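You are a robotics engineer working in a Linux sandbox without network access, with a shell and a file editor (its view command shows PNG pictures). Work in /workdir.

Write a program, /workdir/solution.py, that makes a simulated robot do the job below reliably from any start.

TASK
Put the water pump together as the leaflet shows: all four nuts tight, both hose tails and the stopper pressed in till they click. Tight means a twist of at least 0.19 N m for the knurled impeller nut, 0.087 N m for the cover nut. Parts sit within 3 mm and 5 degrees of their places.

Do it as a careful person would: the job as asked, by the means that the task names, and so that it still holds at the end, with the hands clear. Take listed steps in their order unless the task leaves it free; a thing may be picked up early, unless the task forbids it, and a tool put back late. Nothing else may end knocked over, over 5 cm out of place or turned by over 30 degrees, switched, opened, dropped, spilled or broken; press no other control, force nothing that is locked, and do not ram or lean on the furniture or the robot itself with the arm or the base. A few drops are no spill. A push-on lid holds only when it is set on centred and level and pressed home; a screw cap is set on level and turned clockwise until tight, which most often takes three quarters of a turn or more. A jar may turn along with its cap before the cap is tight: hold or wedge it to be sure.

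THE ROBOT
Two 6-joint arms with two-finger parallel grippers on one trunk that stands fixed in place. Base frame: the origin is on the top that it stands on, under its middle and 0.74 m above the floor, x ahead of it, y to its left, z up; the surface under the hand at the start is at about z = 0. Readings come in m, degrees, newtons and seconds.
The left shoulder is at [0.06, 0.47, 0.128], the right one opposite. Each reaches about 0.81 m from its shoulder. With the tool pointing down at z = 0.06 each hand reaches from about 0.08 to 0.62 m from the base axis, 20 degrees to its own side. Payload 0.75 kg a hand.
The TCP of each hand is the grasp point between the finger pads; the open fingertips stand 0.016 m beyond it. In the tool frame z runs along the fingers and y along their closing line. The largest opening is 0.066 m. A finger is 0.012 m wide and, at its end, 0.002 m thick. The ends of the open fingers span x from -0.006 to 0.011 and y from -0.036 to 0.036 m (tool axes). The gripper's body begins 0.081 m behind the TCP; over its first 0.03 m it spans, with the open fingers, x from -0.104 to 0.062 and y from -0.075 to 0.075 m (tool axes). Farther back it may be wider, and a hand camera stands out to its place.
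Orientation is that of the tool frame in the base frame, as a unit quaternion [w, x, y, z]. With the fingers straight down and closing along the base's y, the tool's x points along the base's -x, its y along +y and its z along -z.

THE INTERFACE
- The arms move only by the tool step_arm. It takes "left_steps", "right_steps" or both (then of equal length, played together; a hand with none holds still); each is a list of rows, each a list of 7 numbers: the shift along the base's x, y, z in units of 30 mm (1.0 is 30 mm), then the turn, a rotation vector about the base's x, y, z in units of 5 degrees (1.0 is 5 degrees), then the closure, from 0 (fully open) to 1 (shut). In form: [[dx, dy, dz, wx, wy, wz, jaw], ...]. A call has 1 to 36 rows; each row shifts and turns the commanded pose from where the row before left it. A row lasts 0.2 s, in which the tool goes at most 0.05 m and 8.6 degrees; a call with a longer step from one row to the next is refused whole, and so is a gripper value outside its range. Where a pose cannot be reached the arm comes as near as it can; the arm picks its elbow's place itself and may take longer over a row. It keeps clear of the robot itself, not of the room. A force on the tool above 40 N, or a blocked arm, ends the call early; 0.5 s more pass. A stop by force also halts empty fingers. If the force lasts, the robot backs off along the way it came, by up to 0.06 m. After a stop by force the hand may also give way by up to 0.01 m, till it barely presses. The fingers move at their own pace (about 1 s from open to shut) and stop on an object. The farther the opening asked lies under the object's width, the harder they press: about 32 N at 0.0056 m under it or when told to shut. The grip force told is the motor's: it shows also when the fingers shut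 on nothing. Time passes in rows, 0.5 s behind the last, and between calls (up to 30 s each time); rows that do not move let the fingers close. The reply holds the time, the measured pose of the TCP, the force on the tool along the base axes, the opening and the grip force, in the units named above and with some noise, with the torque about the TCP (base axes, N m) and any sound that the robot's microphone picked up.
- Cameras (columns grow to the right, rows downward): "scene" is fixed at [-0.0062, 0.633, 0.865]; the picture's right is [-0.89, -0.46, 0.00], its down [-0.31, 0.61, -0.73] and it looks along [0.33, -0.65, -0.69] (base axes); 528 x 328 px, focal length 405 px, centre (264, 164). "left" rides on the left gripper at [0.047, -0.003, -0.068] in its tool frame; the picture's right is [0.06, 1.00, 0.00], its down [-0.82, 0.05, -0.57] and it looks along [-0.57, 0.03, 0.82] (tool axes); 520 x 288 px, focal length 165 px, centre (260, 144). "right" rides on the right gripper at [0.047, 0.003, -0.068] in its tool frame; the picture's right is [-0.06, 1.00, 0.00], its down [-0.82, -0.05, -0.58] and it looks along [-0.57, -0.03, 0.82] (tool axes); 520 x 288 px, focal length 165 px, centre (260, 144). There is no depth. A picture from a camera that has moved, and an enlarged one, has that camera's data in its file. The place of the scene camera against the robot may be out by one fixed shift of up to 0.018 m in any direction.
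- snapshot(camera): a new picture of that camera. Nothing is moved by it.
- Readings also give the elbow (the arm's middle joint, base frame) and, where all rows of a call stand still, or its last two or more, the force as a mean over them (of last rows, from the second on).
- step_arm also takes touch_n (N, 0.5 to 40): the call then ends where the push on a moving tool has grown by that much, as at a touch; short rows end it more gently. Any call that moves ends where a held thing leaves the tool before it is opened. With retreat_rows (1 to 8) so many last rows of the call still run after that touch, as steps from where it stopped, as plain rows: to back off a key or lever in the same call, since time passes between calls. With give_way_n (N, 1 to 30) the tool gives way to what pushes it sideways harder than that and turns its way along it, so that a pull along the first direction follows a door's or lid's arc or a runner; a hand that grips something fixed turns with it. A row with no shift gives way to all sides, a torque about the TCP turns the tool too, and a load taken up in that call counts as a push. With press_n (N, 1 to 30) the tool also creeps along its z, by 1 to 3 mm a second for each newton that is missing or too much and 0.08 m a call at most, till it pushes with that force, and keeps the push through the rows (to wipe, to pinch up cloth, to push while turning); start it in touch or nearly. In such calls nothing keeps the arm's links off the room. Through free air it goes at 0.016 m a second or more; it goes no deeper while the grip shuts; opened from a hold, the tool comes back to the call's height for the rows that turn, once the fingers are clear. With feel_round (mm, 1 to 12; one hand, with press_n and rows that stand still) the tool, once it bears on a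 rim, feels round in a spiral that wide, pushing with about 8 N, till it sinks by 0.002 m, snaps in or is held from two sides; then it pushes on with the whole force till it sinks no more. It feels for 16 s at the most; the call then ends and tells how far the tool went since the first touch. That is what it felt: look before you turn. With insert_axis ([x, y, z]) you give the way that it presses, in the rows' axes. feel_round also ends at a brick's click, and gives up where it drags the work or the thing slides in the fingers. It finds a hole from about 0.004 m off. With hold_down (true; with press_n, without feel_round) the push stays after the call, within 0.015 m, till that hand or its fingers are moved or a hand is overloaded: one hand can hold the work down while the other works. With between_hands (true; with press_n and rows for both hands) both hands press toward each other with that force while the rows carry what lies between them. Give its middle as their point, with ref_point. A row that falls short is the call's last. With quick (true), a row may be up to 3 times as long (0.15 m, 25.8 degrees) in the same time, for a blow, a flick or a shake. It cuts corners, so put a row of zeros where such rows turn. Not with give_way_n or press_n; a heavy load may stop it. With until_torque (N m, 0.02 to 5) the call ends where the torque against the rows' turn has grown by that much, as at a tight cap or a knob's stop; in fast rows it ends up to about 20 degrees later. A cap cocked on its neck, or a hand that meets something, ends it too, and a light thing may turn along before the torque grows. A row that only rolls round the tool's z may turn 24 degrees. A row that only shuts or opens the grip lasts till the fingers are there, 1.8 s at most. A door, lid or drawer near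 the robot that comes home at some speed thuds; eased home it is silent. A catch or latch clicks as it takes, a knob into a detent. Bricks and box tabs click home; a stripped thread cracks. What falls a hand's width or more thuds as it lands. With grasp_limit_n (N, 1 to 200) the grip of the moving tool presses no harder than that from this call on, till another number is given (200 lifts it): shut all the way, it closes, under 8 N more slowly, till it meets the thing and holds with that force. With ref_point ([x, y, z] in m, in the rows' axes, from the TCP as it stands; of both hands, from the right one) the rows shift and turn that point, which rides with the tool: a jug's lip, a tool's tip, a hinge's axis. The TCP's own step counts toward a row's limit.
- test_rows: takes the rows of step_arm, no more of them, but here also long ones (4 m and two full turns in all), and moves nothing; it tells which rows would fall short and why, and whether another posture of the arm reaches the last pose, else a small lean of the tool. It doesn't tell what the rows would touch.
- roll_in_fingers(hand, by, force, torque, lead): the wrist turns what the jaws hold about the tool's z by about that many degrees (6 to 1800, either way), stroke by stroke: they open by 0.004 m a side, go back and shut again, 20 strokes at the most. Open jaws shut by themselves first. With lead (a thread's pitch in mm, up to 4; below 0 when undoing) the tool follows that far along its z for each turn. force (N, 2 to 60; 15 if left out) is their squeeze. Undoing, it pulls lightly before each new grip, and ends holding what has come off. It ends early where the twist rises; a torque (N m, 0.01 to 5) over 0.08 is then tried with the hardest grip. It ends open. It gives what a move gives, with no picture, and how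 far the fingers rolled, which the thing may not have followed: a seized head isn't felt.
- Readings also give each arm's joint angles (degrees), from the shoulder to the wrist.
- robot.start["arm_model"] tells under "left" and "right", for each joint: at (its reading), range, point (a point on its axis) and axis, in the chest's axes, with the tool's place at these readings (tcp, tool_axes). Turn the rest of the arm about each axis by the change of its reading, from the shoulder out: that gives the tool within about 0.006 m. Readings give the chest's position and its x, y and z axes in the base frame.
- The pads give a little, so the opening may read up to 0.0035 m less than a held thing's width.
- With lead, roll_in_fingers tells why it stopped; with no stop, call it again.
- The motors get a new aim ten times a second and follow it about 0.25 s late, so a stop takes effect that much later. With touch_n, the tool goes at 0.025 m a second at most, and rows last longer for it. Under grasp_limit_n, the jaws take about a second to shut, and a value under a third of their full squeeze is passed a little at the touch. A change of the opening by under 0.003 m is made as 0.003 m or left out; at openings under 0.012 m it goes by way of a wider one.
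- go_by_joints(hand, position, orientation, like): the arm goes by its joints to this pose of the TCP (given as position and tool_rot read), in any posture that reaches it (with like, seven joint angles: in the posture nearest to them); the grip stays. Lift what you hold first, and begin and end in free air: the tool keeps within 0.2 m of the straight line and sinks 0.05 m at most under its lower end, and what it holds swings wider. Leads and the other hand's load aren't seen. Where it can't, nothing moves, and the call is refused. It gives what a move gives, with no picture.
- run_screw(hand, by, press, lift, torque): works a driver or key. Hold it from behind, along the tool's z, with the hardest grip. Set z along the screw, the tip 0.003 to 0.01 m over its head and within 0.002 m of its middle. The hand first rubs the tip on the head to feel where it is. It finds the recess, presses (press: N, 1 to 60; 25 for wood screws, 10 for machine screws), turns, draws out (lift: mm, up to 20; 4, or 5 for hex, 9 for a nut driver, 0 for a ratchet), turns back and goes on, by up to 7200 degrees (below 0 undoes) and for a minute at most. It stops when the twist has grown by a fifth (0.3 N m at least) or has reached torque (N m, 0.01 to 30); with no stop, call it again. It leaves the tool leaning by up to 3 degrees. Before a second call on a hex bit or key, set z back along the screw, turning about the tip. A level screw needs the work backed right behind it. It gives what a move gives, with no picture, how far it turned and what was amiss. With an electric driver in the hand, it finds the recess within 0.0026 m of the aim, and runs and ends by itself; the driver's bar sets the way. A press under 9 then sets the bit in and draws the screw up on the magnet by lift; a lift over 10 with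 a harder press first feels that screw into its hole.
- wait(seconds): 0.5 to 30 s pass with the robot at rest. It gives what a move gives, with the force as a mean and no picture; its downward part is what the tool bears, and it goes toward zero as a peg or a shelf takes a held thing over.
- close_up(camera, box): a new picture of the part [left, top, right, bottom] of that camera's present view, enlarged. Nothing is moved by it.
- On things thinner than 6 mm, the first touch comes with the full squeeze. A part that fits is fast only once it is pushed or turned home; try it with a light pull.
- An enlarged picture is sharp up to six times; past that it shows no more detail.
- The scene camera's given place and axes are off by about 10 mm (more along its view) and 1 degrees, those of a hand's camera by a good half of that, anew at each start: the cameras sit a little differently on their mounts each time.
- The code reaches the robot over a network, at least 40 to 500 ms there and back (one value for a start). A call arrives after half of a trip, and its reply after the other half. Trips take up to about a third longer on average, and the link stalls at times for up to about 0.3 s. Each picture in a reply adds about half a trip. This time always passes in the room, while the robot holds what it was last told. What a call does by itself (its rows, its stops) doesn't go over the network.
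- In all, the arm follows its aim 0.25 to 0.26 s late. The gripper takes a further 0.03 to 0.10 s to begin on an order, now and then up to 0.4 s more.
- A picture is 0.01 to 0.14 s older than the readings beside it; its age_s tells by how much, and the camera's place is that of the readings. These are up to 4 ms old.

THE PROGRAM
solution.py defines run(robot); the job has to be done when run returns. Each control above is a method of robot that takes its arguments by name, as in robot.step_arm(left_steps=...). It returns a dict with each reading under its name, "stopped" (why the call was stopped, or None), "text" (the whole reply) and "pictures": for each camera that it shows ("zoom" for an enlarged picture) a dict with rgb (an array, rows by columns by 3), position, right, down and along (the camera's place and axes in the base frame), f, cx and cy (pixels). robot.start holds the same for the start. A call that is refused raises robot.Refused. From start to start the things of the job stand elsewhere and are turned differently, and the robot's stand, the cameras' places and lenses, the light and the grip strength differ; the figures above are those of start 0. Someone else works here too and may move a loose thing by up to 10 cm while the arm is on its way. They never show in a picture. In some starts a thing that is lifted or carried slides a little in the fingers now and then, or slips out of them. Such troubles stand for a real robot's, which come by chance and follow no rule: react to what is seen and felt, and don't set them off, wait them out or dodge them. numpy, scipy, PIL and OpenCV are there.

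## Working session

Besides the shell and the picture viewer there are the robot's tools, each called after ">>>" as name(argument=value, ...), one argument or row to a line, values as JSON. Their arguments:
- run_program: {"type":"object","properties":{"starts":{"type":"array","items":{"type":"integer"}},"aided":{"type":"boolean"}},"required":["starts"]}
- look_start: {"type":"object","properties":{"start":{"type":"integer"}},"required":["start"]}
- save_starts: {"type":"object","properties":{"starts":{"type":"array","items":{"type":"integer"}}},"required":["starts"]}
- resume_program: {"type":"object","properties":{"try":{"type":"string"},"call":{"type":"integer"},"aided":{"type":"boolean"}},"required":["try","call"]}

Start 0 reads:
t: 0.0
left_position: [0.3001, 0.4697, 0.3264]
left_tool_rot: [-0.004, 0.001, 1.0, 0.001]
left_force: [0.3, 0.3, -0.7]
left_torque: [0.01, 0.04, -0.01]
left_width: 0.0659
left_grip_force: 0.0
left_joint angles: [0.2, -19.2, 0.0, 90.7, -0.1, 109.0, 0.0]
left_elbow: [0.0168, 0.4701, 0.431]
right_position: [0.3049, -0.1818, 0.3287]
right_tool_rot: [-0.004, 0.0, 1.0, -0.006]
right_force: [-0.3, 0.2, -1.1]
right_torque: [0.03, 0.02, 0.03]
right_width: 0.0659
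right_grip_force: 0.1
right_joint angles: [49.7, 8.4, 0.0, 59.6, 0.0, 112.8, 49.6]
right_elbow: [0.1269, -0.3918, 0.416]
chest position: [-0.0001, 0.0001, 0.1281]
chest axes: [[1.0, 0.0004, 0.0], [-0.0004, 1.0, 0.0], [0.0, 0.0, 1.0]]
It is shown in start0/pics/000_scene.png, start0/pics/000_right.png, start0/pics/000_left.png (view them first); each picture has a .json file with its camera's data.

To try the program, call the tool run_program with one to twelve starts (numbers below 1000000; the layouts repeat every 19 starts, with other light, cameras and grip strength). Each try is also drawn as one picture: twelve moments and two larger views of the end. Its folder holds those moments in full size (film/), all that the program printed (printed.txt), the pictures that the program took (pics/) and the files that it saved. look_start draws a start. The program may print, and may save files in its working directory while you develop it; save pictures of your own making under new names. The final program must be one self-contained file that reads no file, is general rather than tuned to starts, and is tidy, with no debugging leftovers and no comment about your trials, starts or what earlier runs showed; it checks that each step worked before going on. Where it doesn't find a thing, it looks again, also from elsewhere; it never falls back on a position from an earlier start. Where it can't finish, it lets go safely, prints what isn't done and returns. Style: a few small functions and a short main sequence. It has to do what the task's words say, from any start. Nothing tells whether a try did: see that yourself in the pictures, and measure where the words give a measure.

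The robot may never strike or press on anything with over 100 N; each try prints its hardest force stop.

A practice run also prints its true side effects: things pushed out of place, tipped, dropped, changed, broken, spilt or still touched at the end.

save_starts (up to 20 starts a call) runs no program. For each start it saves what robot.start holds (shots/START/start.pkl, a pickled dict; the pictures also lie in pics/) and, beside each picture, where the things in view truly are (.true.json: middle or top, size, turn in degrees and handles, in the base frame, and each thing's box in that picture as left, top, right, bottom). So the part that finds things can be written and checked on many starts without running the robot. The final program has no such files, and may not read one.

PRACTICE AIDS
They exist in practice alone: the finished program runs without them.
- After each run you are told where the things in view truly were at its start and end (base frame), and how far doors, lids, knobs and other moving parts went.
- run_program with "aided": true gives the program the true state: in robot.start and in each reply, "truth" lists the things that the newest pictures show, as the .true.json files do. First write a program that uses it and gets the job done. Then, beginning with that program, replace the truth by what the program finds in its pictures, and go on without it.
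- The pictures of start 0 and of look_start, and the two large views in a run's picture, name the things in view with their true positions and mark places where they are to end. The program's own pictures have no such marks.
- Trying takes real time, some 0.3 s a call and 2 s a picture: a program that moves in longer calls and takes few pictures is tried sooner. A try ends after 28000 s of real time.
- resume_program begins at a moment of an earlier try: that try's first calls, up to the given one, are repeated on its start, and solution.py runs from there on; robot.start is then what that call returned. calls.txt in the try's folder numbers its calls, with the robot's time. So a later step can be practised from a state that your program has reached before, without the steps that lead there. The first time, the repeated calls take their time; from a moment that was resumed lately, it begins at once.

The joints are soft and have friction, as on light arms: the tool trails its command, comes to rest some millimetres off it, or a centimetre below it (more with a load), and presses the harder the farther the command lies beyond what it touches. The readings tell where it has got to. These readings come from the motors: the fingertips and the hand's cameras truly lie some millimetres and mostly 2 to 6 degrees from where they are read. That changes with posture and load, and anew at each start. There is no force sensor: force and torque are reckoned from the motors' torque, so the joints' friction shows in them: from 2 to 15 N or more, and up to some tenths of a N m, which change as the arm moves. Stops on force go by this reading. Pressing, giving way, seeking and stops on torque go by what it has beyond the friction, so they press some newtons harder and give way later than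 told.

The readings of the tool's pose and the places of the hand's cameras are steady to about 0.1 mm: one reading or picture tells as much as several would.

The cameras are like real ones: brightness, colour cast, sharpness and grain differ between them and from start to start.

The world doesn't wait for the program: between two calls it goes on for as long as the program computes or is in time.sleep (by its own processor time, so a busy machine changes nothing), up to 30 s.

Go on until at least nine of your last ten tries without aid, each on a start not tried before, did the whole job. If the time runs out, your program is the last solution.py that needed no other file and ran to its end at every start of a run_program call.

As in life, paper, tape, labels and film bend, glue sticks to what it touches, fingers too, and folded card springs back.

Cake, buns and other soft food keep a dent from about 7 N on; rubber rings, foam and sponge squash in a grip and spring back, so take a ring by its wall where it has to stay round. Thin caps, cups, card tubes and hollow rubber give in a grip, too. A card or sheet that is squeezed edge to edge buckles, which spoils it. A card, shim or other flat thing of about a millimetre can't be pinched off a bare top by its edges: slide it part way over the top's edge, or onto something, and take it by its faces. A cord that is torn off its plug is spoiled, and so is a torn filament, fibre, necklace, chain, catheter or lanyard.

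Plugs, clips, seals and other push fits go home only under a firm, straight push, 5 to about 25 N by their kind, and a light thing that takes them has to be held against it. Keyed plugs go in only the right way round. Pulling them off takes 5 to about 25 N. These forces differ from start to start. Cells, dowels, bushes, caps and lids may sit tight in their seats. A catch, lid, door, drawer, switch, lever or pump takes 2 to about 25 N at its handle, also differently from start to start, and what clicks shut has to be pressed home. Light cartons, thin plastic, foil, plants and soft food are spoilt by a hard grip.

```bash
cd /workdir; ls -laR . | head -50; for f in start0/pics/*.json; do echo $f; cat $f; echo; done; nproc; free -g; python3 -V
```

```text
.:
total 16
drwxr-xr-x  4 agent agent 4096 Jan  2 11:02 .
drwxr-xr-x 22 root  root  4096 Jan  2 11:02 ..
drwxr-xr-x  2 agent agent 4096 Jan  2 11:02 pics
drwxr-xr-x  3 agent agent 4096 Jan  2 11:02 start0

./pics:
total 8
drwxr-xr-x 2 agent agent 4096 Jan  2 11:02 .
drwxr-xr-x 4 agent agent 4096 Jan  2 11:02 ..

./start0:
total 12
drwxr-xr-x 3 agent agent 4096 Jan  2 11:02 .
drwxr-xr-x 4 agent agent 4096 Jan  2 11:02 ..
drwxr-xr-x 2 agent agent 4096 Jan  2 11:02 pics

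./start0/pics:
total 776
drwxr-xr-x 2 agent agent   4096 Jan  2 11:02 .
drwxr-xr-x 3 agent agent   4096 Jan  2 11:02 ..
-rw-r--r-- 1 agent agent    197 Jan  1  1970 000_left.json
-rw-r--r-- 1 agent agent 246067 Jan  1  1970 000_left.png
-rw-r--r-- 1 agent agent    200 Jan  1  1970 000_right.json
-rw-r--r-- 1 agent agent 230908 Jan  1  1970 000_right.png
-rw-r--r-- 1 agent agent    196 Jan  1  1970 000_scene.json
-rw-r--r-- 1 agent agent 287941 Jan  1  1970 000_scene.png
start0/pics/000_left.json
{"position": [0.2548, 0.4656, 0.3948], "right": [-0.0571, 0.9983, 0.0036], "down": [0.8219, 0.0449, 0.568], "along": [0.5669, 0.0354, -0.8231], "f": 164.6, "cx": 260.0, "cy": 144.0, "age_s": 0.038}
start0/pics/000_right.json
{"position": [0.2594, -0.1791, 0.3984], "right": [0.0592, 0.9982, -0.0104], "down": [0.822, -0.0429, 0.5678], "along": [0.5663, -0.0422, -0.8231], "f": 164.6, "cx": 260.0, "cy": 144.0, "age_s": 0.043}
start0/pics/000_scene.json
{"position": [-0.0062, 0.633, 0.865], "right": [-0.89, -0.4559, 0.0], "down": [-0.3127, 0.6105, -0.7277], "along": [0.3318, -0.6476, -0.6859], "f": 405.1, "cx": 264.0, "cy": 164.0, "age_s": 0.046}
2
               total        used        free      shared  buff/cache   available
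Mem:               3           0           3           0           0           3
Swap:              0           0           0
Python 3.13.15
```

View /workdir/start0/pics/000_scene.png

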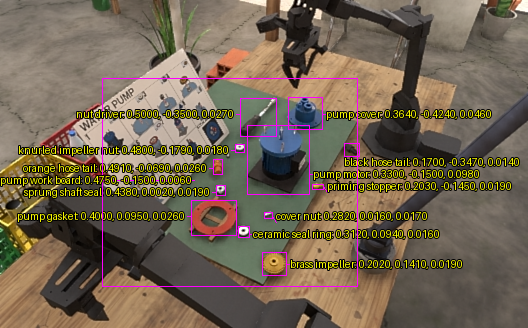

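View /workdir/start0/pics/000_right.png

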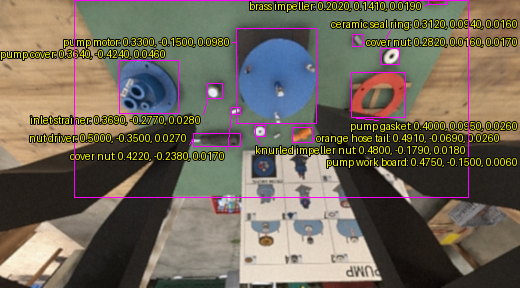

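View /workdir/start0/pics/000_left.png

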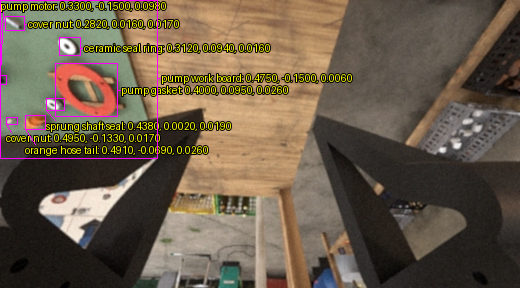

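>>> save_starts(
  starts=[0,1,2,3,4,5,6,7,8,9,10,11,12,13,14,15,16,17,18],
)

```text
shots/0: start.pkl, pics/000_scene.true.json, pics/000_right.true.json, pics/000_left.true.json
shots/1: start.pkl, pics/000_scene.true.json, pics/000_right.true.json, pics/000_left.true.json
shots/2: start.pkl, pics/000_scene.true.json, pics/000_right.true.json, pics/000_left.true.json
shots/3: start.pkl, pics/000_scene.true.json, pics/000_right.true.json, pics/000_left.true.json
shots/4: start.pkl, pics/000_scene.true.json, pics/000_right.true.json, pics/000_left.true.json
shots/5: start.pkl, pics/000_scene.true.json, pics/000_right.true.json, pics/000_left.true.json
shots/6: start.pkl, pics/000_scene.true.json, pics/000_right.true.json, pics/000_left.true.json
shots/7: start.pkl, pics/000_scene.true.json, pics/000_right.true.json, pics/000_left.true.json
shots/8: start.pkl, pics/000_scene.true.json, pics/000_right.true.json, pics/000_left.true.json
shots/9: start.pkl, pics/000_scene.true.json, pics/000_right.true.json, pics/000_left.true.json
shots/10: start.pkl, pics/000_scene.true.json, pics/000_right.true.json, pics/000_left.true.json
shots/11: start.pkl, pics/000_scene.true.json, pics/000_right.true.json, pics/000_left.true.json
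shots/12: start.pkl, pics/000_scene.true.json, pics/000_right.true.json, pics/000_left.true.json
shots/13: start.pkl, pics/000_scene.true.json, pics/000_right.true.json, pics/000_left.true.json
shots/14: start.pkl, pics/000_scene.true.json, pics/000_right.true.json, pics/000_left.true.json
shots/15: start.pkl, pics/000_scene.true.json, pics/000_right.true.json, pics/000_left.true.json
shots/16: start.pkl, pics/000_scene.true.json, pics/000_right.true.json, pics/000_left.true.json
shots/17: start.pkl, pics/000_scene.true.json, pics/000_right.true.json, pics/000_left.true.json
shots/18: start.pkl, pics/000_scene.true.json, pics/000_right.true.json, pics/000_left.true.json
```

>>> look_start(
  start=1,
)

```text
t: 0.0
left_position: [0.2694, 0.2305, 0.33]
left_tool_rot: [-0.003, 0.001, 1.0, 0.004]
left_force: [-0.7, 0.3, 0.6]
left_torque: [-0.03, 0.01, -0.04]
left_width: 0.0659
left_grip_force: 0.1
left_joint angles: [48.8, -4.4, 0.0, 75.3, 0.0, 109.7, 48.7]
left_elbow: [0.0841, 0.4427, 0.4321]
right_position: [0.3002, -0.4697, 0.3253]
right_tool_rot: [-0.005, 0.001, 1.0, 0.0]
right_force: [0.2, -0.4, 0.9]
right_torque: [-0.01, -0.03, 0.0]
right_width: 0.0659
right_grip_force: 0.0
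right_joint angles: [0.1, -19.2, 0.0, 90.9, 0.0, 108.9, 0.2]
right_elbow: [0.018, -0.4701, 0.4311]
chest position: [-0.0001, 0.0, 0.1281]
chest axes: [[1.0, 0.0, 0.0], [0.0, 1.0, 0.0], [0.0, 0.0, 1.0]]
pictures: runs/002_start1/pics/000_scene.png, runs/002_start1/pics/000_right.png, runs/002_start1/pics/000_left.png
```

```bash
cd /workdir; cat shots/0/pics/000_scene.true.json; echo; cat shots/0/pics/000_right.true.json; echo; python3 -c "
import pickle
d=pickle.load(open('shots/0/start.pkl','rb'))
for k,v in d.items():
    if k=='pictures':
        for c,p in v.items(): print(c,{a:(b if a!='rgb' else b.shape) for a,b in p.items()})
    else: print(k,':',v)
"; pip list 2>/dev/null
```

```text
{"time_s": 0.0, "things": [{"name": "ceramic seal ring", "centre": [0.312, 0.094, 0.016], "size": [0.03, 0.03, 0.009], "yaw": -84.0, "tilt": 0, "foot_top_z": [0.012, 0.021], "box": [238, 226, 249, 237]}, {"name": "sprung shaft seal", "centre": [0.438, 0.002, 0.019], "size": [0.024, 0.024, 0.014], "yaw": -85.0, "tilt": 0, "foot_top_z": [0.012, 0.026], "box": [216, 185, 225, 195]}, {"name": "brass impeller", "centre": [0.202, 0.141, 0.019], "size": [0.057, 0.057, 0.014], "yaw": 12.0, "tilt": 0, "foot_top_z": [0.012, 0.026], "box": [262, 252, 286, 275]}, {"name": "pump gasket", "centre": [0.4, 0.095, 0.026], "size": [0.116, 0.116, 0.003], "yaw": -90.0, "tilt": 0, "foot_top_z": [0.024, 0.027], "box": [191, 200, 236, 235]}, {"name": "pump cover", "centre": [0.364, -0.424, 0.046], "size": [0.116, 0.116, 0.068], "yaw": -46.0, "tilt": 0, "foot_top_z": [0.012, 0.08], "box": [288, 97, 322, 129]}, {"name": "inlet strainer", "centre": [0.369, -0.277, 0.028], "size": [0.025, 0.025, 0.032], "yaw": 25.0, "tilt": 0, "foot_top_z": [0.012, 0.044]}, {"name": "knurled impeller nut", "centre": [0.48,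 -0.179, 0.018], "size": [0.026, 0.026, 0.011], "yaw": 180.0, "tilt": 0, "foot_top_z": [0.012, 0.023], "box": [235, 144, 244, 152]}, {"name": "cover nut", "centre": [0.282, 0.016, 0.017], "size": [0.01, 0.012, 0.018], "yaw": -177.0, "tilt": 90, "foot_top_z": [0.012, 0.022], "box": [264, 212, 272, 218]}, {"name": "cover nut", "centre": [0.422, -0.238, 0.017], "size": [0.01, 0.012, 0.018], "yaw": -177.0, "tilt": 90, "foot_top_z": [0.012, 0.022]}, {"name": "cover nut", "centre": [0.495, -0.133, 0.017], "size": [0.01, 0.012, 0.018], "yaw": -176.0, "tilt": 90, "foot_top_z": [0.012, 0.022]}, {"name": "black hose tail", "centre": [0.17, -0.347, 0.014], "size": [0.027, 0.027, 0.05], "yaw": 62.0, "tilt": 90, "foot_top_z": [-0.004, 0.031], "box": [344, 143, 359, 156]}, {"name": "orange hose tail", "centre": [0.491, -0.069, 0.026], "size": [0.027, 0.027, 0.05], "yaw": 33.0, "tilt": 90, "foot_top_z": [0.011, 0.04], "box": [213, 159, 222, 174]}, {"name": "priming stopper", "centre": [0.203, -0.145, 0.019], "size": [0.014, 0.014, 0.03], "yaw": 133.0, "tilt": 90, "foot_top_z": [0.01, 0.027], "box": [312, 184, 323, 189]}, {"name": "pump motor", "centre": [0.33, -0.15, 0.098], "size": [0.14, 0.14, 0.172], "yaw": -90.0, "tilt": 0, "foot_top_z": [0.012, 0.184], "box": [247, 125, 309, 194]}, {"name": "pump work board", "centre": [0.475, -0.15, 0.006], "size": [0.7, 0.55, 0.012], "yaw": -90.0, "tilt": 0, "foot_top_z": [0.0, 0.012], "box": [102, 78, 357, 286]}, {"name": "nut driver", "centre": [0.5, -0.35, 0.027], "size": [0.229, 0.034, 0.03], "yaw": -90.0, "tilt": 0, "foot_top_z": [0.012, 0.042], "handles": [[0.5, -0.282, 0.027]], "box": [240, 98, 276, 136]}]}
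{"time_s": 0.0, "things": [{"name": "ceramic seal ring", "centre": [0.312, 0.094, 0.016], "size": [0.03, 0.03, 0.009], "yaw": -84.0, "tilt": 0, "foot_top_z": [0.012, 0.021], "box": [381, 48, 399, 64]}, {"name": "sprung shaft seal", "centre": [0.438, 0.002, 0.019], "size": [0.024, 0.024, 0.014], "yaw": -85.0, "tilt": 0, "foot_top_z": [0.012, 0.026]}, {"name": "brass impeller", "centre": [0.202, 0.141, 0.019], "size": [0.057, 0.057, 0.014], "yaw": 12.0, "tilt": 0, "foot_top_z": [0.012, 0.026], "box": [428, 0, 447, 4]}, {"name": "pump gasket", "centre": [0.4, 0.095, 0.026], "size": [0.116, 0.116, 0.003], "yaw": -90.0, "tilt": 0, "foot_top_z": [0.024, 0.027], "box": [351, 72, 405, 117]}, {"name": "pump cover", "centre": [0.364, -0.424, 0.046], "size": [0.116, 0.116, 0.068], "yaw": -46.0, "tilt": 0, "foot_top_z": [0.012, 0.08], "box": [119, 60, 178, 113]}, {"name": "inlet strainer", "centre": [0.369, -0.277, 0.028], "size": [0.025, 0.025, 0.032], "yaw": 25.0, "tilt": 0, "foot_top_z": [0.012, 0.044], "box": [207, 83, 222, 98]}, {"name": "knurled impeller nut", "centre": [0.48, -0.179, 0.018], "size": [0.026, 0.026, 0.011], "yaw": 180.0, "tilt": 0, "foot_top_z": [0.012, 0.023], "box": [255, 125, 265, 136]}, {"name": "cover nut", "centre": [0.282, 0.016, 0.017], "size": [0.01, 0.012, 0.018], "yaw": -177.0, "tilt": 90, "foot_top_z": [0.012, 0.022], "box": [352, 34, 362, 46]}, {"name": "cover nut", "centre": [0.422, -0.238, 0.017], "size": [0.01, 0.012, 0.018], "yaw": -177.0, "tilt": 90, "foot_top_z": [0.012, 0.022], "box": [231, 107, 240, 114]}, {"name": "cover nut", "centre": [0.495, -0.133, 0.017], "size": [0.01, 0.012, 0.018], "yaw": -176.0, "tilt": 90, "foot_top_z": [0.012, 0.022]}, {"name": "black hose tail", "centre": [0.17, -0.347, 0.014], "size": [0.027, 0.027, 0.05], "yaw":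 62.0, "tilt": 90, "foot_top_z": [-0.004, 0.031]}, {"name": "orange hose tail", "centre": [0.491, -0.069, 0.026], "size": [0.027, 0.027, 0.05], "yaw": 33.0, "tilt": 90, "foot_top_z": [0.011, 0.04], "box": [292, 127, 312, 142]}, {"name": "priming stopper", "centre": [0.203, -0.145, 0.019], "size": [0.014, 0.014, 0.03], "yaw": 133.0, "tilt": 90, "foot_top_z": [0.01, 0.027]}, {"name": "pump motor", "centre": [0.33, -0.15, 0.098], "size": [0.14, 0.14, 0.172], "yaw": -90.0, "tilt": 0, "foot_top_z": [0.012, 0.184], "box": [236, 28, 316, 123]}, {"name": "pump work board", "centre": [0.475, -0.15, 0.006], "size": [0.7, 0.55, 0.012], "yaw": -90.0, "tilt": 0, "foot_top_z": [0.0, 0.012], "box": [74, 0, 468, 197]}, {"name": "nut driver", "centre": [0.5, -0.35, 0.027], "size": [0.229, 0.034, 0.03], "yaw": -90.0, "tilt": 0, "foot_top_z": [0.012, 0.042], "handles": [[0.5, -0.282, 0.027]], "box": [193, 133, 240, 146]}]}
stopped : None
text : t: 0.0
left_position: [0.3001, 0.4697, 0.3264]
left_tool_rot: [-0.004, 0.001, 1.0, 0.001]
left_force: [0.3, 0.3, -0.7]
left_torque: [0.01, 0.04, -0.01]
left_width: 0.0659
left_grip_force: 0.0
left_joint angles: [0.2, -19.2, 0.0, 90.7, -0.1, 109.0, 0.0]
left_elbow: [0.0168, 0.4701, 0.431]
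right_position: [0.3049, -0.1818, 0.3287]
right_tool_rot: [-0.004, 0.0, 1.0, -0.006]
right_force: [-0.3, 0.2, -1.1]
right_torque: [0.03, 0.02, 0.03]
right_width: 0.0659
right_grip_force: 0.1
right_joint angles: [49.7, 8.4, 0.0, 59.6, 0.0, 112.8, 49.6]
right_elbow: [0.1269, -0.3918, 0.416]
chest position: [-0.0001, 0.0001, 0.1281]
chest axes: [[1.0, 0.0004, 0.0], [-0.0004, 1.0, 0.0], [0.0, 0.0, 1.0]]
t : 0.0
left_position : [0.3001, 0.4697, 0.3264]
left_tool_rot : [-0.004, 0.001, 1.0, 0.001]
left_force : [0.3, 0.3, -0.7]
left_torque : [0.01, 0.04, -0.01]
left_width : 0.0659
left_grip_force : 0.0
left_joint angles : [0.2, -19.2, 0.0, 90.7, -0.1, 109.0, 0.0]
left_elbow : [0.0168, 0.4701, 0.431]
right_position : [0.3049, -0.1818, 0.3287]
right_tool_rot : [-0.004, 0.0, 1.0, -0.006]
right_force : [-0.3, 0.2, -1.1]
right_torque : [0.03, 0.02, 0.03]
right_width : 0.0659
right_grip_force : 0.1
right_joint angles : [49.7, 8.4, 0.0, 59.6, 0.0, 112.8, 49.6]
right_elbow : [0.1269, -0.3918, 0.416]
chest position : [-0.0001, 0.0001, 0.1281]
chest axes : [[1.0, 0.0004, 0.0], [-0.0004, 1.0, 0.0], [0.0, 0.0, 1.0]]
scene {'position': array([-0.0062,  0.633 ,  0.865 ]), 'right': array([-0.89  , -0.4559,  0.    ]), 'down': array([-0.3127,  0.6105, -0.7277]), 'along': array([ 0.3318, -0.6476, -0.6859]), 'f': 405.1, 'cx': 264.0, 'cy': 164.0, 'age_s': 0.046, 'rgb': (328, 528, 3)}
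right {'position': array([ 0.2594, -0.1791,  0.3984]), 'right': array([ 0.0592,  0.9982, -0.0104]), 'down': array([ 0.822 , -0.0429,  0.5678]), 'along': array([ 0.5663, -0.0422, -0.8231]), 'f': 164.6, 'cx': 260.0, 'cy': 144.0, 'age_s': 0.043, 'rgb': (288, 520, 3)}
left {'position': array([0.2548, 0.4656, 0.3948]), 'right': array([-0.0571,  0.9983,  0.0036]), 'down': array([0.8219, 0.0449, 0.568 ]), 'along': array([ 0.5669,  0.0354, -0.8231]), 'f': 164.6, 'cx': 260.0, 'cy': 144.0, 'age_s': 0.038, 'rgb': (288, 520, 3)}
arm_model : {'left': {'at': [0.2, -19.23, 0.0, 90.74, -0.08, 108.95, -0.02], 'range': [[-175.0, 175.0], [-104.0, 70.0], [0.0, 0.0], [2.0, 178.0], [-175.0, 175.0], [-105.0, 126.0], [-175.0, 175.0]], 'point': [[0.06, 0.47, -0.048], [0.06, 0.47, 0.0], [0.06, 0.47, 0.0], [0.0174, 0.4701, 0.3029], [0.2071, 0.4695, 0.3663], [0.3019, 0.4692, 0.398], [0.3011, 0.4693, 0.2933]], 'axis': [[0.0, 0.0, -1.0], [0.0035, 1.0, 0.0], [0.0, 0.0, 0.0], [0.0035, 1.0, 0.0], [-0.9484, 0.0033, -0.3171], [0.003, 1.0, 0.0014], [0.0081, -0.0014, 1.0]], 'slides': [False, False, False, False, False, False, False], 'tcp': [0.3004, 0.4694, 0.1983], 'tool_axes': [[-1.0, 0.0026, 0.0073], [0.0026, 1.0, 0.0014], [-0.0073, 0.0014, -1.0]]}, 'right': {'at': [49.67, 8.38, 0.0, 59.62, -0.05, 112.82, 49.59], 'range': [[-175.0, 175.0], [-104.0, 70.0], [0.0, 0.0], [2.0, 178.0], [-175.0, 175.0], [-105.0, 126.0], [-175.0, 175.0]], 'point': [[0.06, -0.47, -0.048], [0.06, -0.47, 0.0], [0.06, -0.47, 0.0], [0.1264, -0.3917, 0.2881], [0.2465, -0.2504, 0.363], [0.3065, -0.1797, 0.4005], [0.3056, -0.1809, 0.2958]], 'axis': [[0.0, 0.0, 1.0], [-0.7623, 0.6472, 0.0], [0.0, 0.0, 0.0], [-0.7623, 0.6472, 0.0], [0.6001, 0.7068, 0.3745], [-0.7621, 0.6475, -0.0008], [-0.0087, -0.0114, -0.9999]], 'slides': [False, False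, False, False, False, False, False], 'tcp': [0.3048, -0.182, 0.2008], 'tool_axes': [[-1.0, -0.0002, 0.0079], [-0.0003, 0.9999, -0.0114], [-0.0079, -0.0114, -0.9999]]}}
```

View /workdir/runs/002_start1/pics/000_scene.png

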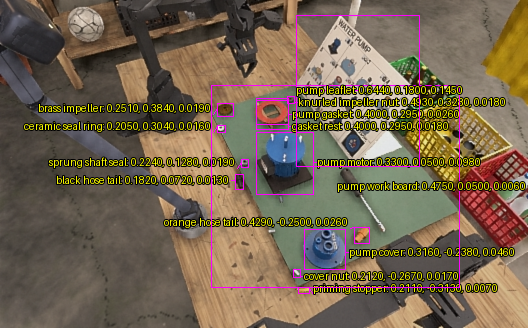

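```bash
cd /workdir; cat > tab.py <<'E'
import json,pickle,sys
import numpy as np
for s in range(19):
    d=pickle.load(open(f'shots/{s}/start.pkl','rb'))
    th={}
    for c in ['scene','left','right']:
        for t in json.load(open(f'shots/{s}/pics/000_{c}.true.json'))['things']:
            th[(t['name'],tuple(t['centre']))]=t
    print('==',s,'L',d['left_position'],'R',d['right_position'],'cam',d['pictures']['scene']['position'],d['pictures']['scene']['f'],d['pictures']['left']['f'],d['pictures']['right']['f'])
    for k in sorted(th):
        t=th[k]; print('   %-22s'%t['name'],t['centre'],t['size'],t['yaw'],t['tilt'],t['foot_top_z'])
E
python3 tab.py | head -190
```

```text
== 0 L [0.3001, 0.4697, 0.3264] R [0.3049, -0.1818, 0.3287] cam [-0.0062  0.633   0.865 ] 405.1 164.6 164.6
   black hose tail        [0.17, -0.347, 0.014] [0.027, 0.027, 0.05] 62.0 90 [-0.004, 0.031]
   brass impeller         [0.202, 0.141, 0.019] [0.057, 0.057, 0.014] 12.0 0 [0.012, 0.026]
   ceramic seal ring      [0.312, 0.094, 0.016] [0.03, 0.03, 0.009] -84.0 0 [0.012, 0.021]
   cover nut              [0.282, 0.016, 0.017] [0.01, 0.012, 0.018] -177.0 90 [0.012, 0.022]
   cover nut              [0.422, -0.238, 0.017] [0.01, 0.012, 0.018] -177.0 90 [0.012, 0.022]
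   cover nut              [0.495, -0.133, 0.017] [0.01, 0.012, 0.018] -176.0 90 [0.012, 0.022]
   inlet strainer         [0.369, -0.277, 0.028] [0.025, 0.025, 0.032] 25.0 0 [0.012, 0.044]
   knurled impeller nut   [0.48, -0.179, 0.018] [0.026, 0.026, 0.011] 180.0 0 [0.012, 0.023]
   nut driver             [0.5, -0.35, 0.027] [0.229, 0.034, 0.03] -90.0 0 [0.012, 0.042]
   orange hose tail       [0.491, -0.069, 0.026] [0.027, 0.027, 0.05] 33.0 90 [0.011, 0.04]
   priming stopper        [0.203, -0.145, 0.019] [0.014, 0.014, 0.03] 133.0 90 [0.01, 0.027]
   pump cover             [0.364, -0.424, 0.046] [0.116, 0.116, 0.068] -46.0 0 [0.012, 0.08]
   pump gasket            [0.4, 0.095, 0.026] [0.116, 0.116, 0.003] -90.0 0 [0.024, 0.027]
   pump motor             [0.33, -0.15, 0.098] [0.14, 0.14, 0.172] -90.0 0 [0.012, 0.184]
   pump work board        [0.475, -0.15, 0.006] [0.7, 0.55, 0.012] -90.0 0 [0.0, 0.012]
   sprung shaft seal      [0.438, 0.002, 0.019] [0.024, 0.024, 0.014] -85.0 0 [0.012, 0.026]
== 1 L [0.2694, 0.2305, 0.33] R [0.3002, -0.4697, 0.3253] cam [ 0.0093 -0.5163  0.9764] 355.6 164.6 164.6
   black hose tail        [0.182, 0.072, 0.013] [0.027, 0.027, 0.05] 170.0 90 [-0.003, 0.03]
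   brass impeller         [0.251, 0.384, 0.019] [0.057, 0.057, 0.014] -95.0 0 [0.012, 0.026]
   ceramic seal ring      [0.205, 0.304, 0.016] [0.03, 0.03, 0.009] 176.0 0 [0.012, 0.021]
   cover nut              [0.212, -0.267, 0.017] [0.01, 0.012, 0.018] -177.0 90 [0.012, 0.022]
   cover nut              [0.273, -0.046, 0.017] [0.01, 0.012, 0.018] -177.0 90 [0.012, 0.022]
   gasket rest            [0.4, 0.295, 0.018] [0.13, 0.07, 0.012] -90.0 0 [0.012, 0.024]
   inlet strainer         [0.341, 0.15, 0.028] [0.025, 0.025, 0.032] 99.0 0 [0.012, 0.044]
   knurled impeller nut   [0.493, 0.328, 0.018] [0.026, 0.026, 0.011] 173.0 0 [0.012, 0.023]
   orange hose tail       [0.429, -0.25, 0.026] [0.027, 0.027, 0.05] -68.0 90 [0.011, 0.04]
   priming stopper        [0.211, -0.313, 0.007] [0.014, 0.014, 0.03] -107.0 90 [-0.002, 0.015]
   pump cover             [0.316, -0.238, 0.046] [0.116, 0.116, 0.068] 69.0 0 [0.012, 0.08]
   pump gasket            [0.4, 0.295, 0.026] [0.116, 0.116, 0.003] -90.0 0 [0.024, 0.027]
   pump leaflet           [0.644, 0.18, 0.145] [0.42, 0.193, 0.265] -90.0 0 [0.012, 0.277]
   pump motor             [0.33, 0.05, 0.098] [0.14, 0.14, 0.172] -90.0 0 [0.012, 0.184]
   pump work board        [0.475, 0.05, 0.006] [0.7, 0.55, 0.012] -90.0 0 [0.0, 0.012]
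   sprung shaft seal      [0.224, 0.128, 0.019] [0.024, 0.024, 0.014] 120.0 0 [0.012, 0.026]
== 2 L [0.3002, 0.4696, 0.3266] R [0.2962, -0.296, 0.3301] cam [-0.1397  0.4557  0.9942] 450.6 164.6 164.6
   black hose tail        [0.189, -0.343, 0.017] [0.027, 0.027, 0.05] -150.0 70 [-0.008, 0.041]
   brass impeller         [0.281, 0.151, 0.019] [0.057, 0.057, 0.014] -9.0 0 [0.012, 0.026]
   ceramic seal ring      [0.449, -0.165, 0.016] [0.03, 0.03, 0.009] -137.0 0 [0.012, 0.021]
   cover nut              [0.214, -0.076, 0.017] [0.01, 0.012, 0.018] -176.0 90 [0.012, 0.022]
   cover nut              [0.32, -0.272, 0.017] [0.01, 0.012, 0.018] -175.0 90 [0.012, 0.022]
   inlet strainer         [0.176, 0.0, 0.012] [0.025, 0.025, 0.032] -90.0 90 [-0.003, 0.027]
   knurled impeller nut   [0.31, -0.323, 0.018] [0.026, 0.026, 0.011] 33.0 0 [0.012, 0.023]
   nut driver             [0.5, -0.35, 0.027] [0.229, 0.034, 0.03] -90.0 0 [0.012, 0.042]
   orange hose tail       [0.36, -0.314, 0.026] [0.027, 0.027, 0.05] -94.0 90 [0.011, 0.04]
   priming stopper        [0.185, -0.132, 0.007] [0.014, 0.014, 0.03] -155.0 90 [-0.002, 0.015]
   pump cover             [0.347, -0.517, 0.044] [0.116, 0.116, 0.068] 116.0 10 [-0.003, 0.091]
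   pump gasket            [0.4, 0.095, 0.026] [0.116, 0.116, 0.003] -90.0 0 [0.024, 0.027]
   pump motor             [0.33, -0.15, 0.098] [0.14, 0.14, 0.172] -90.0 0 [0.012, 0.184]
   pump work board        [0.475, -0.15, 0.006] [0.7, 0.55, 0.012] -90.0 0 [0.0, 0.012]
   sprung shaft seal      [0.257, -0.262, 0.019] [0.024, 0.024, 0.014] 166.0 0 [0.012, 0.026]
== 3 L [0.2742, 0.0962, 0.3286] R [0.2746, -0.095, 0.3286] cam [0.0852 0.2728 1.0699] 450.6 164.6 164.6
   black hose tail        [0.208, 0.142, 0.026] [0.027, 0.027, 0.05] 81.0 90 [0.012, 0.039]
   brass impeller         [0.286, 0.368, 0.019] [0.057, 0.057, 0.014] -26.0 0 [0.012, 0.026]
   ceramic seal ring      [0.21, -0.011, 0.016] [0.03, 0.03, 0.009] -32.0 0 [0.012, 0.021]
   cover nut              [0.22, -0.132, 0.017] [0.01, 0.012, 0.018] -176.0 90 [0.012, 0.022]
   cover nut              [0.227, 0.081, 0.017] [0.01, 0.012, 0.018] -176.0 90 [0.012, 0.022]
   cover nut              [0.384, -0.058, 0.017] [0.01, 0.012, 0.018] -175.0 90 [0.012, 0.022]
   gasket rest            [0.4, 0.295, 0.018] [0.13, 0.07, 0.012] -90.0 0 [0.012, 0.024]
   inlet strainer         [0.336, 0.193, 0.028] [0.025, 0.025, 0.032] -46.0 0 [0.012, 0.044]
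   knurled impeller nut   [0.187, 0.062, 0.006] [0.026, 0.026, 0.011] -95.0 0 [0.0, 0.011]
   orange hose tail       [0.474, 0.113, 0.026] [0.027, 0.027, 0.05] 67.0 90 [0.012, 0.039]
   priming stopper        [0.19, -0.3, 0.007] [0.014, 0.014, 0.03] -60.0 90 [0.0, 0.014]
   pump cover             [0.37, -0.271, 0.046] [0.116, 0.116, 0.068] 177.0 0 [0.012, 0.08]
   pump gasket            [0.4, 0.295, 0.026] [0.116, 0.116, 0.003] -90.0 0 [0.024, 0.027]
   pump motor             [0.33, 0.05, 0.098] [0.14, 0.14, 0.172] -90.0 0 [0.012, 0.184]
   pump work board        [0.475, 0.05, 0.006] [0.7, 0.55, 0.012] -90.0 0 [0.0, 0.012]
   sprung shaft seal      [0.209, 0.226, 0.019] [0.024, 0.024, 0.014] -43.0 0 [0.012, 0.026]
== 4 L [0.2876, 0.2077, 0.3297] R [0.2999, -0.4701, 0.3252] cam [-0.1375 -0.4865  0.9613] 405.8 164.6 164.6
   black hose tail        [0.202, -0.341, 0.025] [0.027, 0.027, 0.05] 148.0 90 [0.009, 0.042]
   brass impeller         [0.193, 0.277, 0.016] [0.057, 0.057, 0.014] 17.0 22 [-0.003, 0.036]
   ceramic seal ring      [0.187, 0.091, 0.01] [0.03, 0.03, 0.009] -71.0 27 [-0.002, 0.023]
   cover nut              [0.338, -0.185, 0.017] [0.01, 0.012, 0.018] -174.0 90 [0.012, 0.022]
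   cover nut              [0.412, -0.2, 0.017] [0.01, 0.012, 0.018] -174.0 90 [0.012, 0.022]
   cover nut              [0.477, -0.01, 0.017] [0.01, 0.012, 0.018] -175.0 90 [0.012, 0.022]
   gasket rest            [0.4, 0.245, 0.018] [0.13, 0.07, 0.012] -90.0 0 [0.012, 0.024]
   inlet strainer         [0.247, 0.118, 0.028] [0.025, 0.025, 0.032] -87.0 0 [0.012, 0.044]
   knurled impeller nut   [0.298, 0.315, 0.018] [0.026, 0.026, 0.011] -40.0 0 [0.012, 0.023]
   orange hose tail       [0.227, 0.028, 0.026] [0.027, 0.027, 0.05] -175.0 90 [0.008, 0.043]
   priming stopper        [0.204, -0.075, 0.019] [0.014, 0.014, 0.03] -119.0 90 [0.01, 0.027]
   pump cover             [0.367, -0.337, 0.046] [0.116, 0.116, 0.068] -117.0 0 [0.012, 0.08]
   pump gasket            [0.4, 0.245, 0.026] [0.116, 0.116, 0.003] -90.0 0 [0.024, 0.027]
   pump leaflet           [0.644, 0.13, 0.145] [0.42, 0.193, 0.265] -90.0 0 [0.012, 0.277]
   pump motor             [0.33, 0.0, 0.098] [0.14, 0.14, 0.172] -90.0 0 [0.012, 0.184]
   sprung shaft seal      [0.475, 0.133, 0.019] [0.024, 0.024, 0.014] 104.0 0 [0.012, 0.026]
== 5 L [0.2578, 0.134, 0.3294] R [0.2998, -0.4699, 0.3252] cam [-0.0516 -0.5083  0.9625] 430.5 164.6 164.6
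   black hose tail        [0.49, 0.168, 0.026] [0.027, 0.027, 0.05] 157.0 90 [0.007, 0.044]
   brass impeller         [0.196, 0.386, 0.018] [0.057, 0.057, 0.014] 71.0 24 [-0.004, 0.039]
   ceramic seal ring      [0.33, 0.161, 0.016] [0.03, 0.03, 0.009] 91.0 0 [0.012, 0.021]
   cover nut              [0.327, -0.06, 0.017] [0.01, 0.012, 0.018] -176.0 90 [0.012, 0.022]
   cover nut              [0.376, -0.189, 0.017] [0.01, 0.012, 0.018] -176.0 90 [0.012, 0.022]
   cover nut              [0.43, -0.06, 0.017] [0.01, 0.012, 0.018] -176.0 90 [0.012, 0.022]
   gasket rest            [0.4, 0.295, 0.018] [0.13, 0.07, 0.012] -90.0 0 [0.012, 0.024]
   inlet strainer         [0.445, 0.104, 0.028] [0.025, 0.025, 0.032] 164.0 0 [0.012, 0.044]
   knurled impeller nut   [0.2, 0.097, 0.018] [0.026, 0.026, 0.011] -13.0 0 [0.012, 0.023]
   orange hose tail       [0.448, 0.058, 0.026] [0.027, 0.027, 0.05] 104.0 90 [0.012, 0.039]
   priming stopper        [0.239, -0.275, 0.019] [0.014, 0.014, 0.03] -132.0 90 [0.01, 0.027]
   pump cover             [0.36, -0.312, 0.044] [0.116, 0.116, 0.068] 91.0 11 [0.0, 0.089]
   pump gasket            [0.4, 0.295, 0.026] [0.116, 0.116, 0.003] -90.0 0 [0.024, 0.027]
   pump motor             [0.33, 0.05, 0.098] [0.14, 0.14, 0.172] -90.0 0 [0.012, 0.184]
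   pump work board        [0.475, 0.05, 0.006] [0.7, 0.55, 0.012] -90.0 0 [0.0, 0.012]
   sprung shaft seal      [0.211, 0.036, 0.019] [0.024, 0.024, 0.014] -85.0 0 [0.012, 0.026]
== 6 L [0.2885, 0.2066, 0.3297] R [0.3001, -0.4699, 0.3252] cam [-0.0559 -0.5221  0.9221] 421.9 164.6 164.6
   black hose tail        [0.129, -0.074, 0.013] [0.027, 0.027, 0.05] 171.0 90 [-0.003, 0.03]
   brass impeller         [0.139, 0.113, 0.016] [0.057, 0.057, 0.014] 84.0 19 [-0.001, 0.032]
   ceramic seal ring      [0.429, 0.164, 0.016] [0.03, 0.03, 0.009] 175.0 0 [0.012, 0.021]
   cover nut              [0.125, -0.215, 0.005] [0.01, 0.012, 0.018] -79.0 90 [0.0, 0.01]
   cover nut              [0.277, 0.159, 0.017] [0.01, 0.012, 0.018] -173.0 90 [0.012, 0.022]
   cover nut              [0.362, -0.334, 0.017] [0.01, 0.012, 0.018] -174.0 90 [0.012, 0.022]
   gasket rest            [0.35, 0.245, 0.018] [0.13, 0.07, 0.012] -90.0 0 [0.012, 0.024]
   inlet strainer         [0.177, 0.006, 0.028] [0.025, 0.025, 0.032] -71.0 0 [0.012, 0.044]
   knurled impeller nut   [0.288, 0.363, 0.012] [0.026, 0.026, 0.011] 3.0 90 [-0.005, 0.029]
   orange hose tail       [0.375, 0.104, 0.026] [0.027, 0.027, 0.05] -115.0 90 [0.012, 0.039]
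   priming stopper        [0.247, -0.124, 0.019] [0.014, 0.014, 0.03] 23.0 90 [0.012, 0.026]
   pump cover             [0.206, -0.317, 0.046] [0.116, 0.116, 0.068] -40.0 0 [0.012, 0.08]
   pump gasket            [0.35, 0.245, 0.026] [0.116, 0.116, 0.003] -90.0 0 [0.024, 0.027]
   pump leaflet           [0.594, 0.13, 0.145] [0.42, 0.193, 0.265] -90.0 0 [0.012, 0.277]
   pump motor             [0.28, 0.0, 0.098] [0.14, 0.14, 0.172] -90.0 0 [0.012, 0.184]
   sprung shaft seal      [0.231, 0.193, 0.019] [0.024, 0.024, 0.014] 46.0 0 [0.012, 0.026]
== 7 L [0.3003, 0.4706, 0.325] R [0.2702, -0.1063, 0.3285] cam [-0.3065 -0.5163  0.7723] 406.9 164.6 164.6
   black hose tail        [0.162, -0.113, 0.026] [0.027, 0.027, 0.05] -32.0 90 [0.007, 0.044]
   brass impeller         [0.131, 0.325, 0.019] [0.057, 0.057, 0.014] -9.0 0 [0.012, 0.026]
   ceramic seal ring      [0.364, 0.15, 0.016] [0.03, 0.03, 0.009] 82.0 0 [0.012, 0.021]
   cover nut              [0.089, -0.102, 0.005] [0.01, 0.012, 0.018] 158.0 90 [-0.002, 0.013]
   cover nut              [0.113, -0.257, 0.017] [0.01, 0.012, 0.018] -177.0 90 [0.012, 0.022]
   cover nut              [0.192, -0.304, 0.017] [0.01, 0.012, 0.018] -176.0 90 [0.012, 0.022]
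   inlet strainer         [0.075, 0.199, 0.012] [0.025, 0.025, 0.032] -85.0 90 [-0.003, 0.027]
   knurled impeller nut   [0.399, -0.041, 0.018] [0.026, 0.026, 0.011] -93.0 0 [0.012, 0.023]
   nut driver             [0.4, -0.2, 0.027] [0.229, 0.034, 0.03] -90.0 0 [0.012, 0.042]
   orange hose tail       [0.25, -0.35, 0.025] [0.027, 0.027, 0.05] 162.0 90 [0.009, 0.042]
   priming stopper        [0.222, -0.179, 0.019] [0.014, 0.014, 0.03] 92.0 90 [0.01, 0.027]
   pump cover             [0.3, -0.255, 0.046] [0.116, 0.116, 0.068] -90.0 0 [0.012, 0.08]
   pump gasket            [0.3, 0.245, 0.026] [0.116, 0.116, 0.003] -90.0 0 [0.024, 0.027]
   pump motor             [0.23, 0.0, 0.098] [0.14, 0.14, 0.172] -90.0 0 [0.012, 0.184]
   pump work board        [0.375, 0.0, 0.006] [0.7, 0.55, 0.012] -90.0 0 [0.0, 0.012]
   sprung shaft seal      [0.115, 0.067, 0.019] [0.024, 0.024, 0.014] 43.0 0 [0.012, 0.026]
== 8 L [0.2984, 0.1915, 0.3297] R [0.3001, -0.4702, 0.3249] cam [-0.2454 -0.5962  0.7597] 422.5 164.6 164.6
   black hose tail        [0.162, -0.067, 0.026] [0.027, 0.027, 0.05] -78.0 90 [0.007, 0.045]
   brass impeller         [0.154, 0.101, 0.019] [0.057, 0.057, 0.014] 118.0 0 [0.012, 0.026]
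   ceramic seal ring      [0.236, 0.354, 0.014] [0.03, 0.03, 0.009] -104.0 52 [-0.002, 0.031]
   cover nut              [0.23, -0.103, 0.017] [0.01, 0.012, 0.018] -174.0 90 [0.012, 0.022]
   cover nut              [0.303, -0.104, 0.017] [0.01, 0.012, 0.018] -173.0 90 [0.012, 0.022]
   gasket rest            [0.35, 0.245, 0.018] [0.13, 0.07, 0.012] -90.0 0 [0.012, 0.024]
   inlet strainer         [0.123, 0.028, 0.012] [0.025, 0.025, 0.032] 95.0 90 [-0.003, 0.027]
   knurled impeller nut   [0.239, 0.144, 0.018] [0.026, 0.026, 0.011] 103.0 0 [0.012, 0.023]
   orange hose tail       [0.285, -0.21, 0.026] [0.027, 0.027, 0.05] 93.0 90 [0.011, 0.04]
   priming stopper        [0.418, -0.059, 0.019] [0.014, 0.014, 0.03] 112.0 90 [0.01, 0.027]
   pump cover             [0.348, -0.358, 0.045] [0.116, 0.116, 0.068] 108.0 12 [-0.003, 0.093]
   pump gasket            [0.35, 0.245, 0.026] [0.116, 0.116, 0.003] -90.0 0 [0.024, 0.027]
   pump leaflet           [0.594, 0.13, 0.145] [0.42, 0.193, 0.265] -90.0 0 [0.012, 0.277]
   pump motor             [0.28, 0.0, 0.098] [0.14, 0.14, 0.172] -90.0 0 [0.012, 0.184]
   pump work board        [0.425, 0.0, 0.006] [0.7, 0.55, 0.012] -90.0 0 [0.0, 0.012]
   sprung shaft seal      [0.442, 0.267, 0.019] [0.024, 0.024, 0.014] 15.0 0 [0.012, 0.026]
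== 9 L [0.2894, 0.3026, 0.33] R [0.3003, -0.47, 0.3259] cam [-0.0834 -0.5523  0.9747] 450.6 164.6 164.6
   black hose tail        [0.389, -0.091, 0.026] [0.027, 0.027, 0.05] -149.0 90 [0.011, 0.04]
   brass impeller         [0.22, 0.419, 0.019] [0.057, 0.057, 0.014] 29.0 0 [0.012, 0.026]
   ceramic seal ring      [0.208, 0.035, 0.016] [0.03, 0.03, 0.009] 29.0 0 [0.012, 0.021]
   cover nut              [0.283, 0.059, 0.017] [0.01, 0.012, 0.018] -176.0 90 [0.012, 0.022]
   cover nut              [0.319, 0.24, 0.017] [0.01, 0.012, 0.018] -175.0 90 [0.012, 0.022]
   cover nut              [0.421, 0.156, 0.017] [0.01, 0.012, 0.018] -176.0 90 [0.012, 0.022]
   gasket rest            [0.4, 0.395, 0.018] [0.13, 0.07, 0.012] -90.0 0 [0.012, 0.024]
   inlet strainer         [0.461, 0.146, 0.028] [0.025, 0.025, 0.032] -2.0 0 [0.012, 0.044]
   knurled impeller nut   [0.207, 0.181, 0.018] [0.026, 0.026, 0.011] 30.0 0 [0.012, 0.023]
   orange hose tail       [0.217, -0.114, 0.026] [0.027, 0.027, 0.05] 144.0 90 [0.007, 0.045]
   priming stopper        [0.234, 0.133, 0.019] [0.014, 0.014, 0.03] -122.0 90 [0.01, 0.027]
   pump cover             [0.294, -0.219, 0.043] [0.116, 0.116, 0.068] 93.0 10 [0.0, 0.087]
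   pump gasket            [0.4, 0.395, 0.026] [0.116, 0.116, 0.003] -90.0 0 [0.024, 0.027]
   pump motor             [0.33, 0.15, 0.098] [0.14, 0.14, 0.172] -90.0 0 [0.012, 0.184]
   pump work board        [0.475, 0.15, 0.006] [0.7, 0.55, 0.012] -90.0 0 [0.0, 0.012]
   sprung shaft seal      [0.187, 0.12, 0.012] [0.024, 0.024, 0.014] 56.0 35 [-0.003, 0.027]
== 10 L [0.2997, 0.4696, 0.3257] R [0.2902, -0.2041, 0.3296] cam [0.0045 0.5276 0.9719] 413.5 164.6 164.6
   black hose tail        [0.374, -0.226, 0.026] [0.027, 0.027, 0.05] 158.0 90 [0.012, 0.039]
   brass impeller         [0.278, 0.268, 0.019] [0.057, 0.057, 0.014] -14.0 0 [0.012, 0.026]
   ceramic seal ring      [0.308, -0.236, 0.016] [0.03, 0.03, 0.009] 131.0 0 [0.012, 0.021]
   cover nut              [0.185, -0.004, 0.005] [0.01, 0.012, 0.018] -117.0 90 [0.0, 0.01]
   cover nut              [0.216, -0.093, 0.017] [0.01, 0.012, 0.018] -176.0 90 [0.012, 0.022]
   cover nut              [0.334, 0.044, 0.017] [0.01, 0.012, 0.018] -175.0 90 [0.012, 0.022]
   inlet strainer         [0.29, 0.197, 0.028] [0.025, 0.025, 0.032] 8.0 0 [0.012, 0.044]
   knurled impeller nut   [0.241, 0.101, 0.018] [0.026, 0.026, 0.011] -17.0 0 [0.012, 0.023]
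   nut driver             [0.5, -0.25, 0.027] [0.229, 0.034, 0.03] -90.0 0 [0.012, 0.042]
   orange hose tail       [0.22, -0.284, 0.026] [0.027, 0.027, 0.05] 139.0 90 [0.012, 0.039]
   priming stopper        [0.277, -0.163, 0.019] [0.014, 0.014, 0.03] -128.0 90 [0.012, 0.026]
   pump cover             [0.362, -0.37, 0.046] [0.116, 0.116, 0.068] -83.0 0 [0.012, 0.08]
   pump gasket            [0.4, 0.195, 0.026] [0.116, 0.116, 0.003] -90.0 0 [0.024, 0.027]
   pump motor             [0.33, -0.05, 0.098] [0.14, 0.14, 0.172] -90.0 0 [0.012, 0.184]
   pump work board        [0.475, -0.05, 0.006] [0.7, 0.55, 0.012] -90.0 0 [0.0, 0.012]
   sprung shaft seal      [0.48, 0.02, 0.019] [0.024, 0.024, 0.014] 0.0 0 [0.012, 0.026]
== 11 L [0.3005, 0.4701, 0.3278] R [0.2957, -0.1961, 0.3292] cam [-0.2631 -0.5784  0.6615] 390.9 164.6 164.6
   black hose tail        [0.214, -0.295, 0.026] [0.027, 0.027, 0.05] 1.0 90 [0.012, 0.039]
   brass impeller         [0.14, 0.299, 0.016] [0.057, 0.057, 0.014] -159.0 19 [-0.003, 0.034]
   ceramic seal ring      [0.33, -0.135, 0.016] [0.03, 0.03, 0.009] 39.0 0 [0.012, 0.021]
```

```bash
cd /workdir; cat > solution.py <<'E'
import numpy as np
from PIL import Image
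def run(robot):
    def cu(cam, box, name):
        r = robot.close_up(camera=cam, box=box)
        p = r['pictures']['zoom']
        print(name, {k:(v if k!='rgb' else v.shape) for k,v in p.items()}, r['text'][:300])
        Image.fromarray(p['rgb']).save(name+'.png')
    cu('right', [230,140,380,288], 'leaf')
    cu('right', [226,20,326,130], 'motor')
    cu('right', [105,50,190,125], 'cover')
    cu('scene', [70,50,240,190], 'leafs')
    cu('scene', [235,90,335,200], 'motors')
    print([m for m in dir(robot) if not m.startswith('__')])
E
```

```text
(no output)
```

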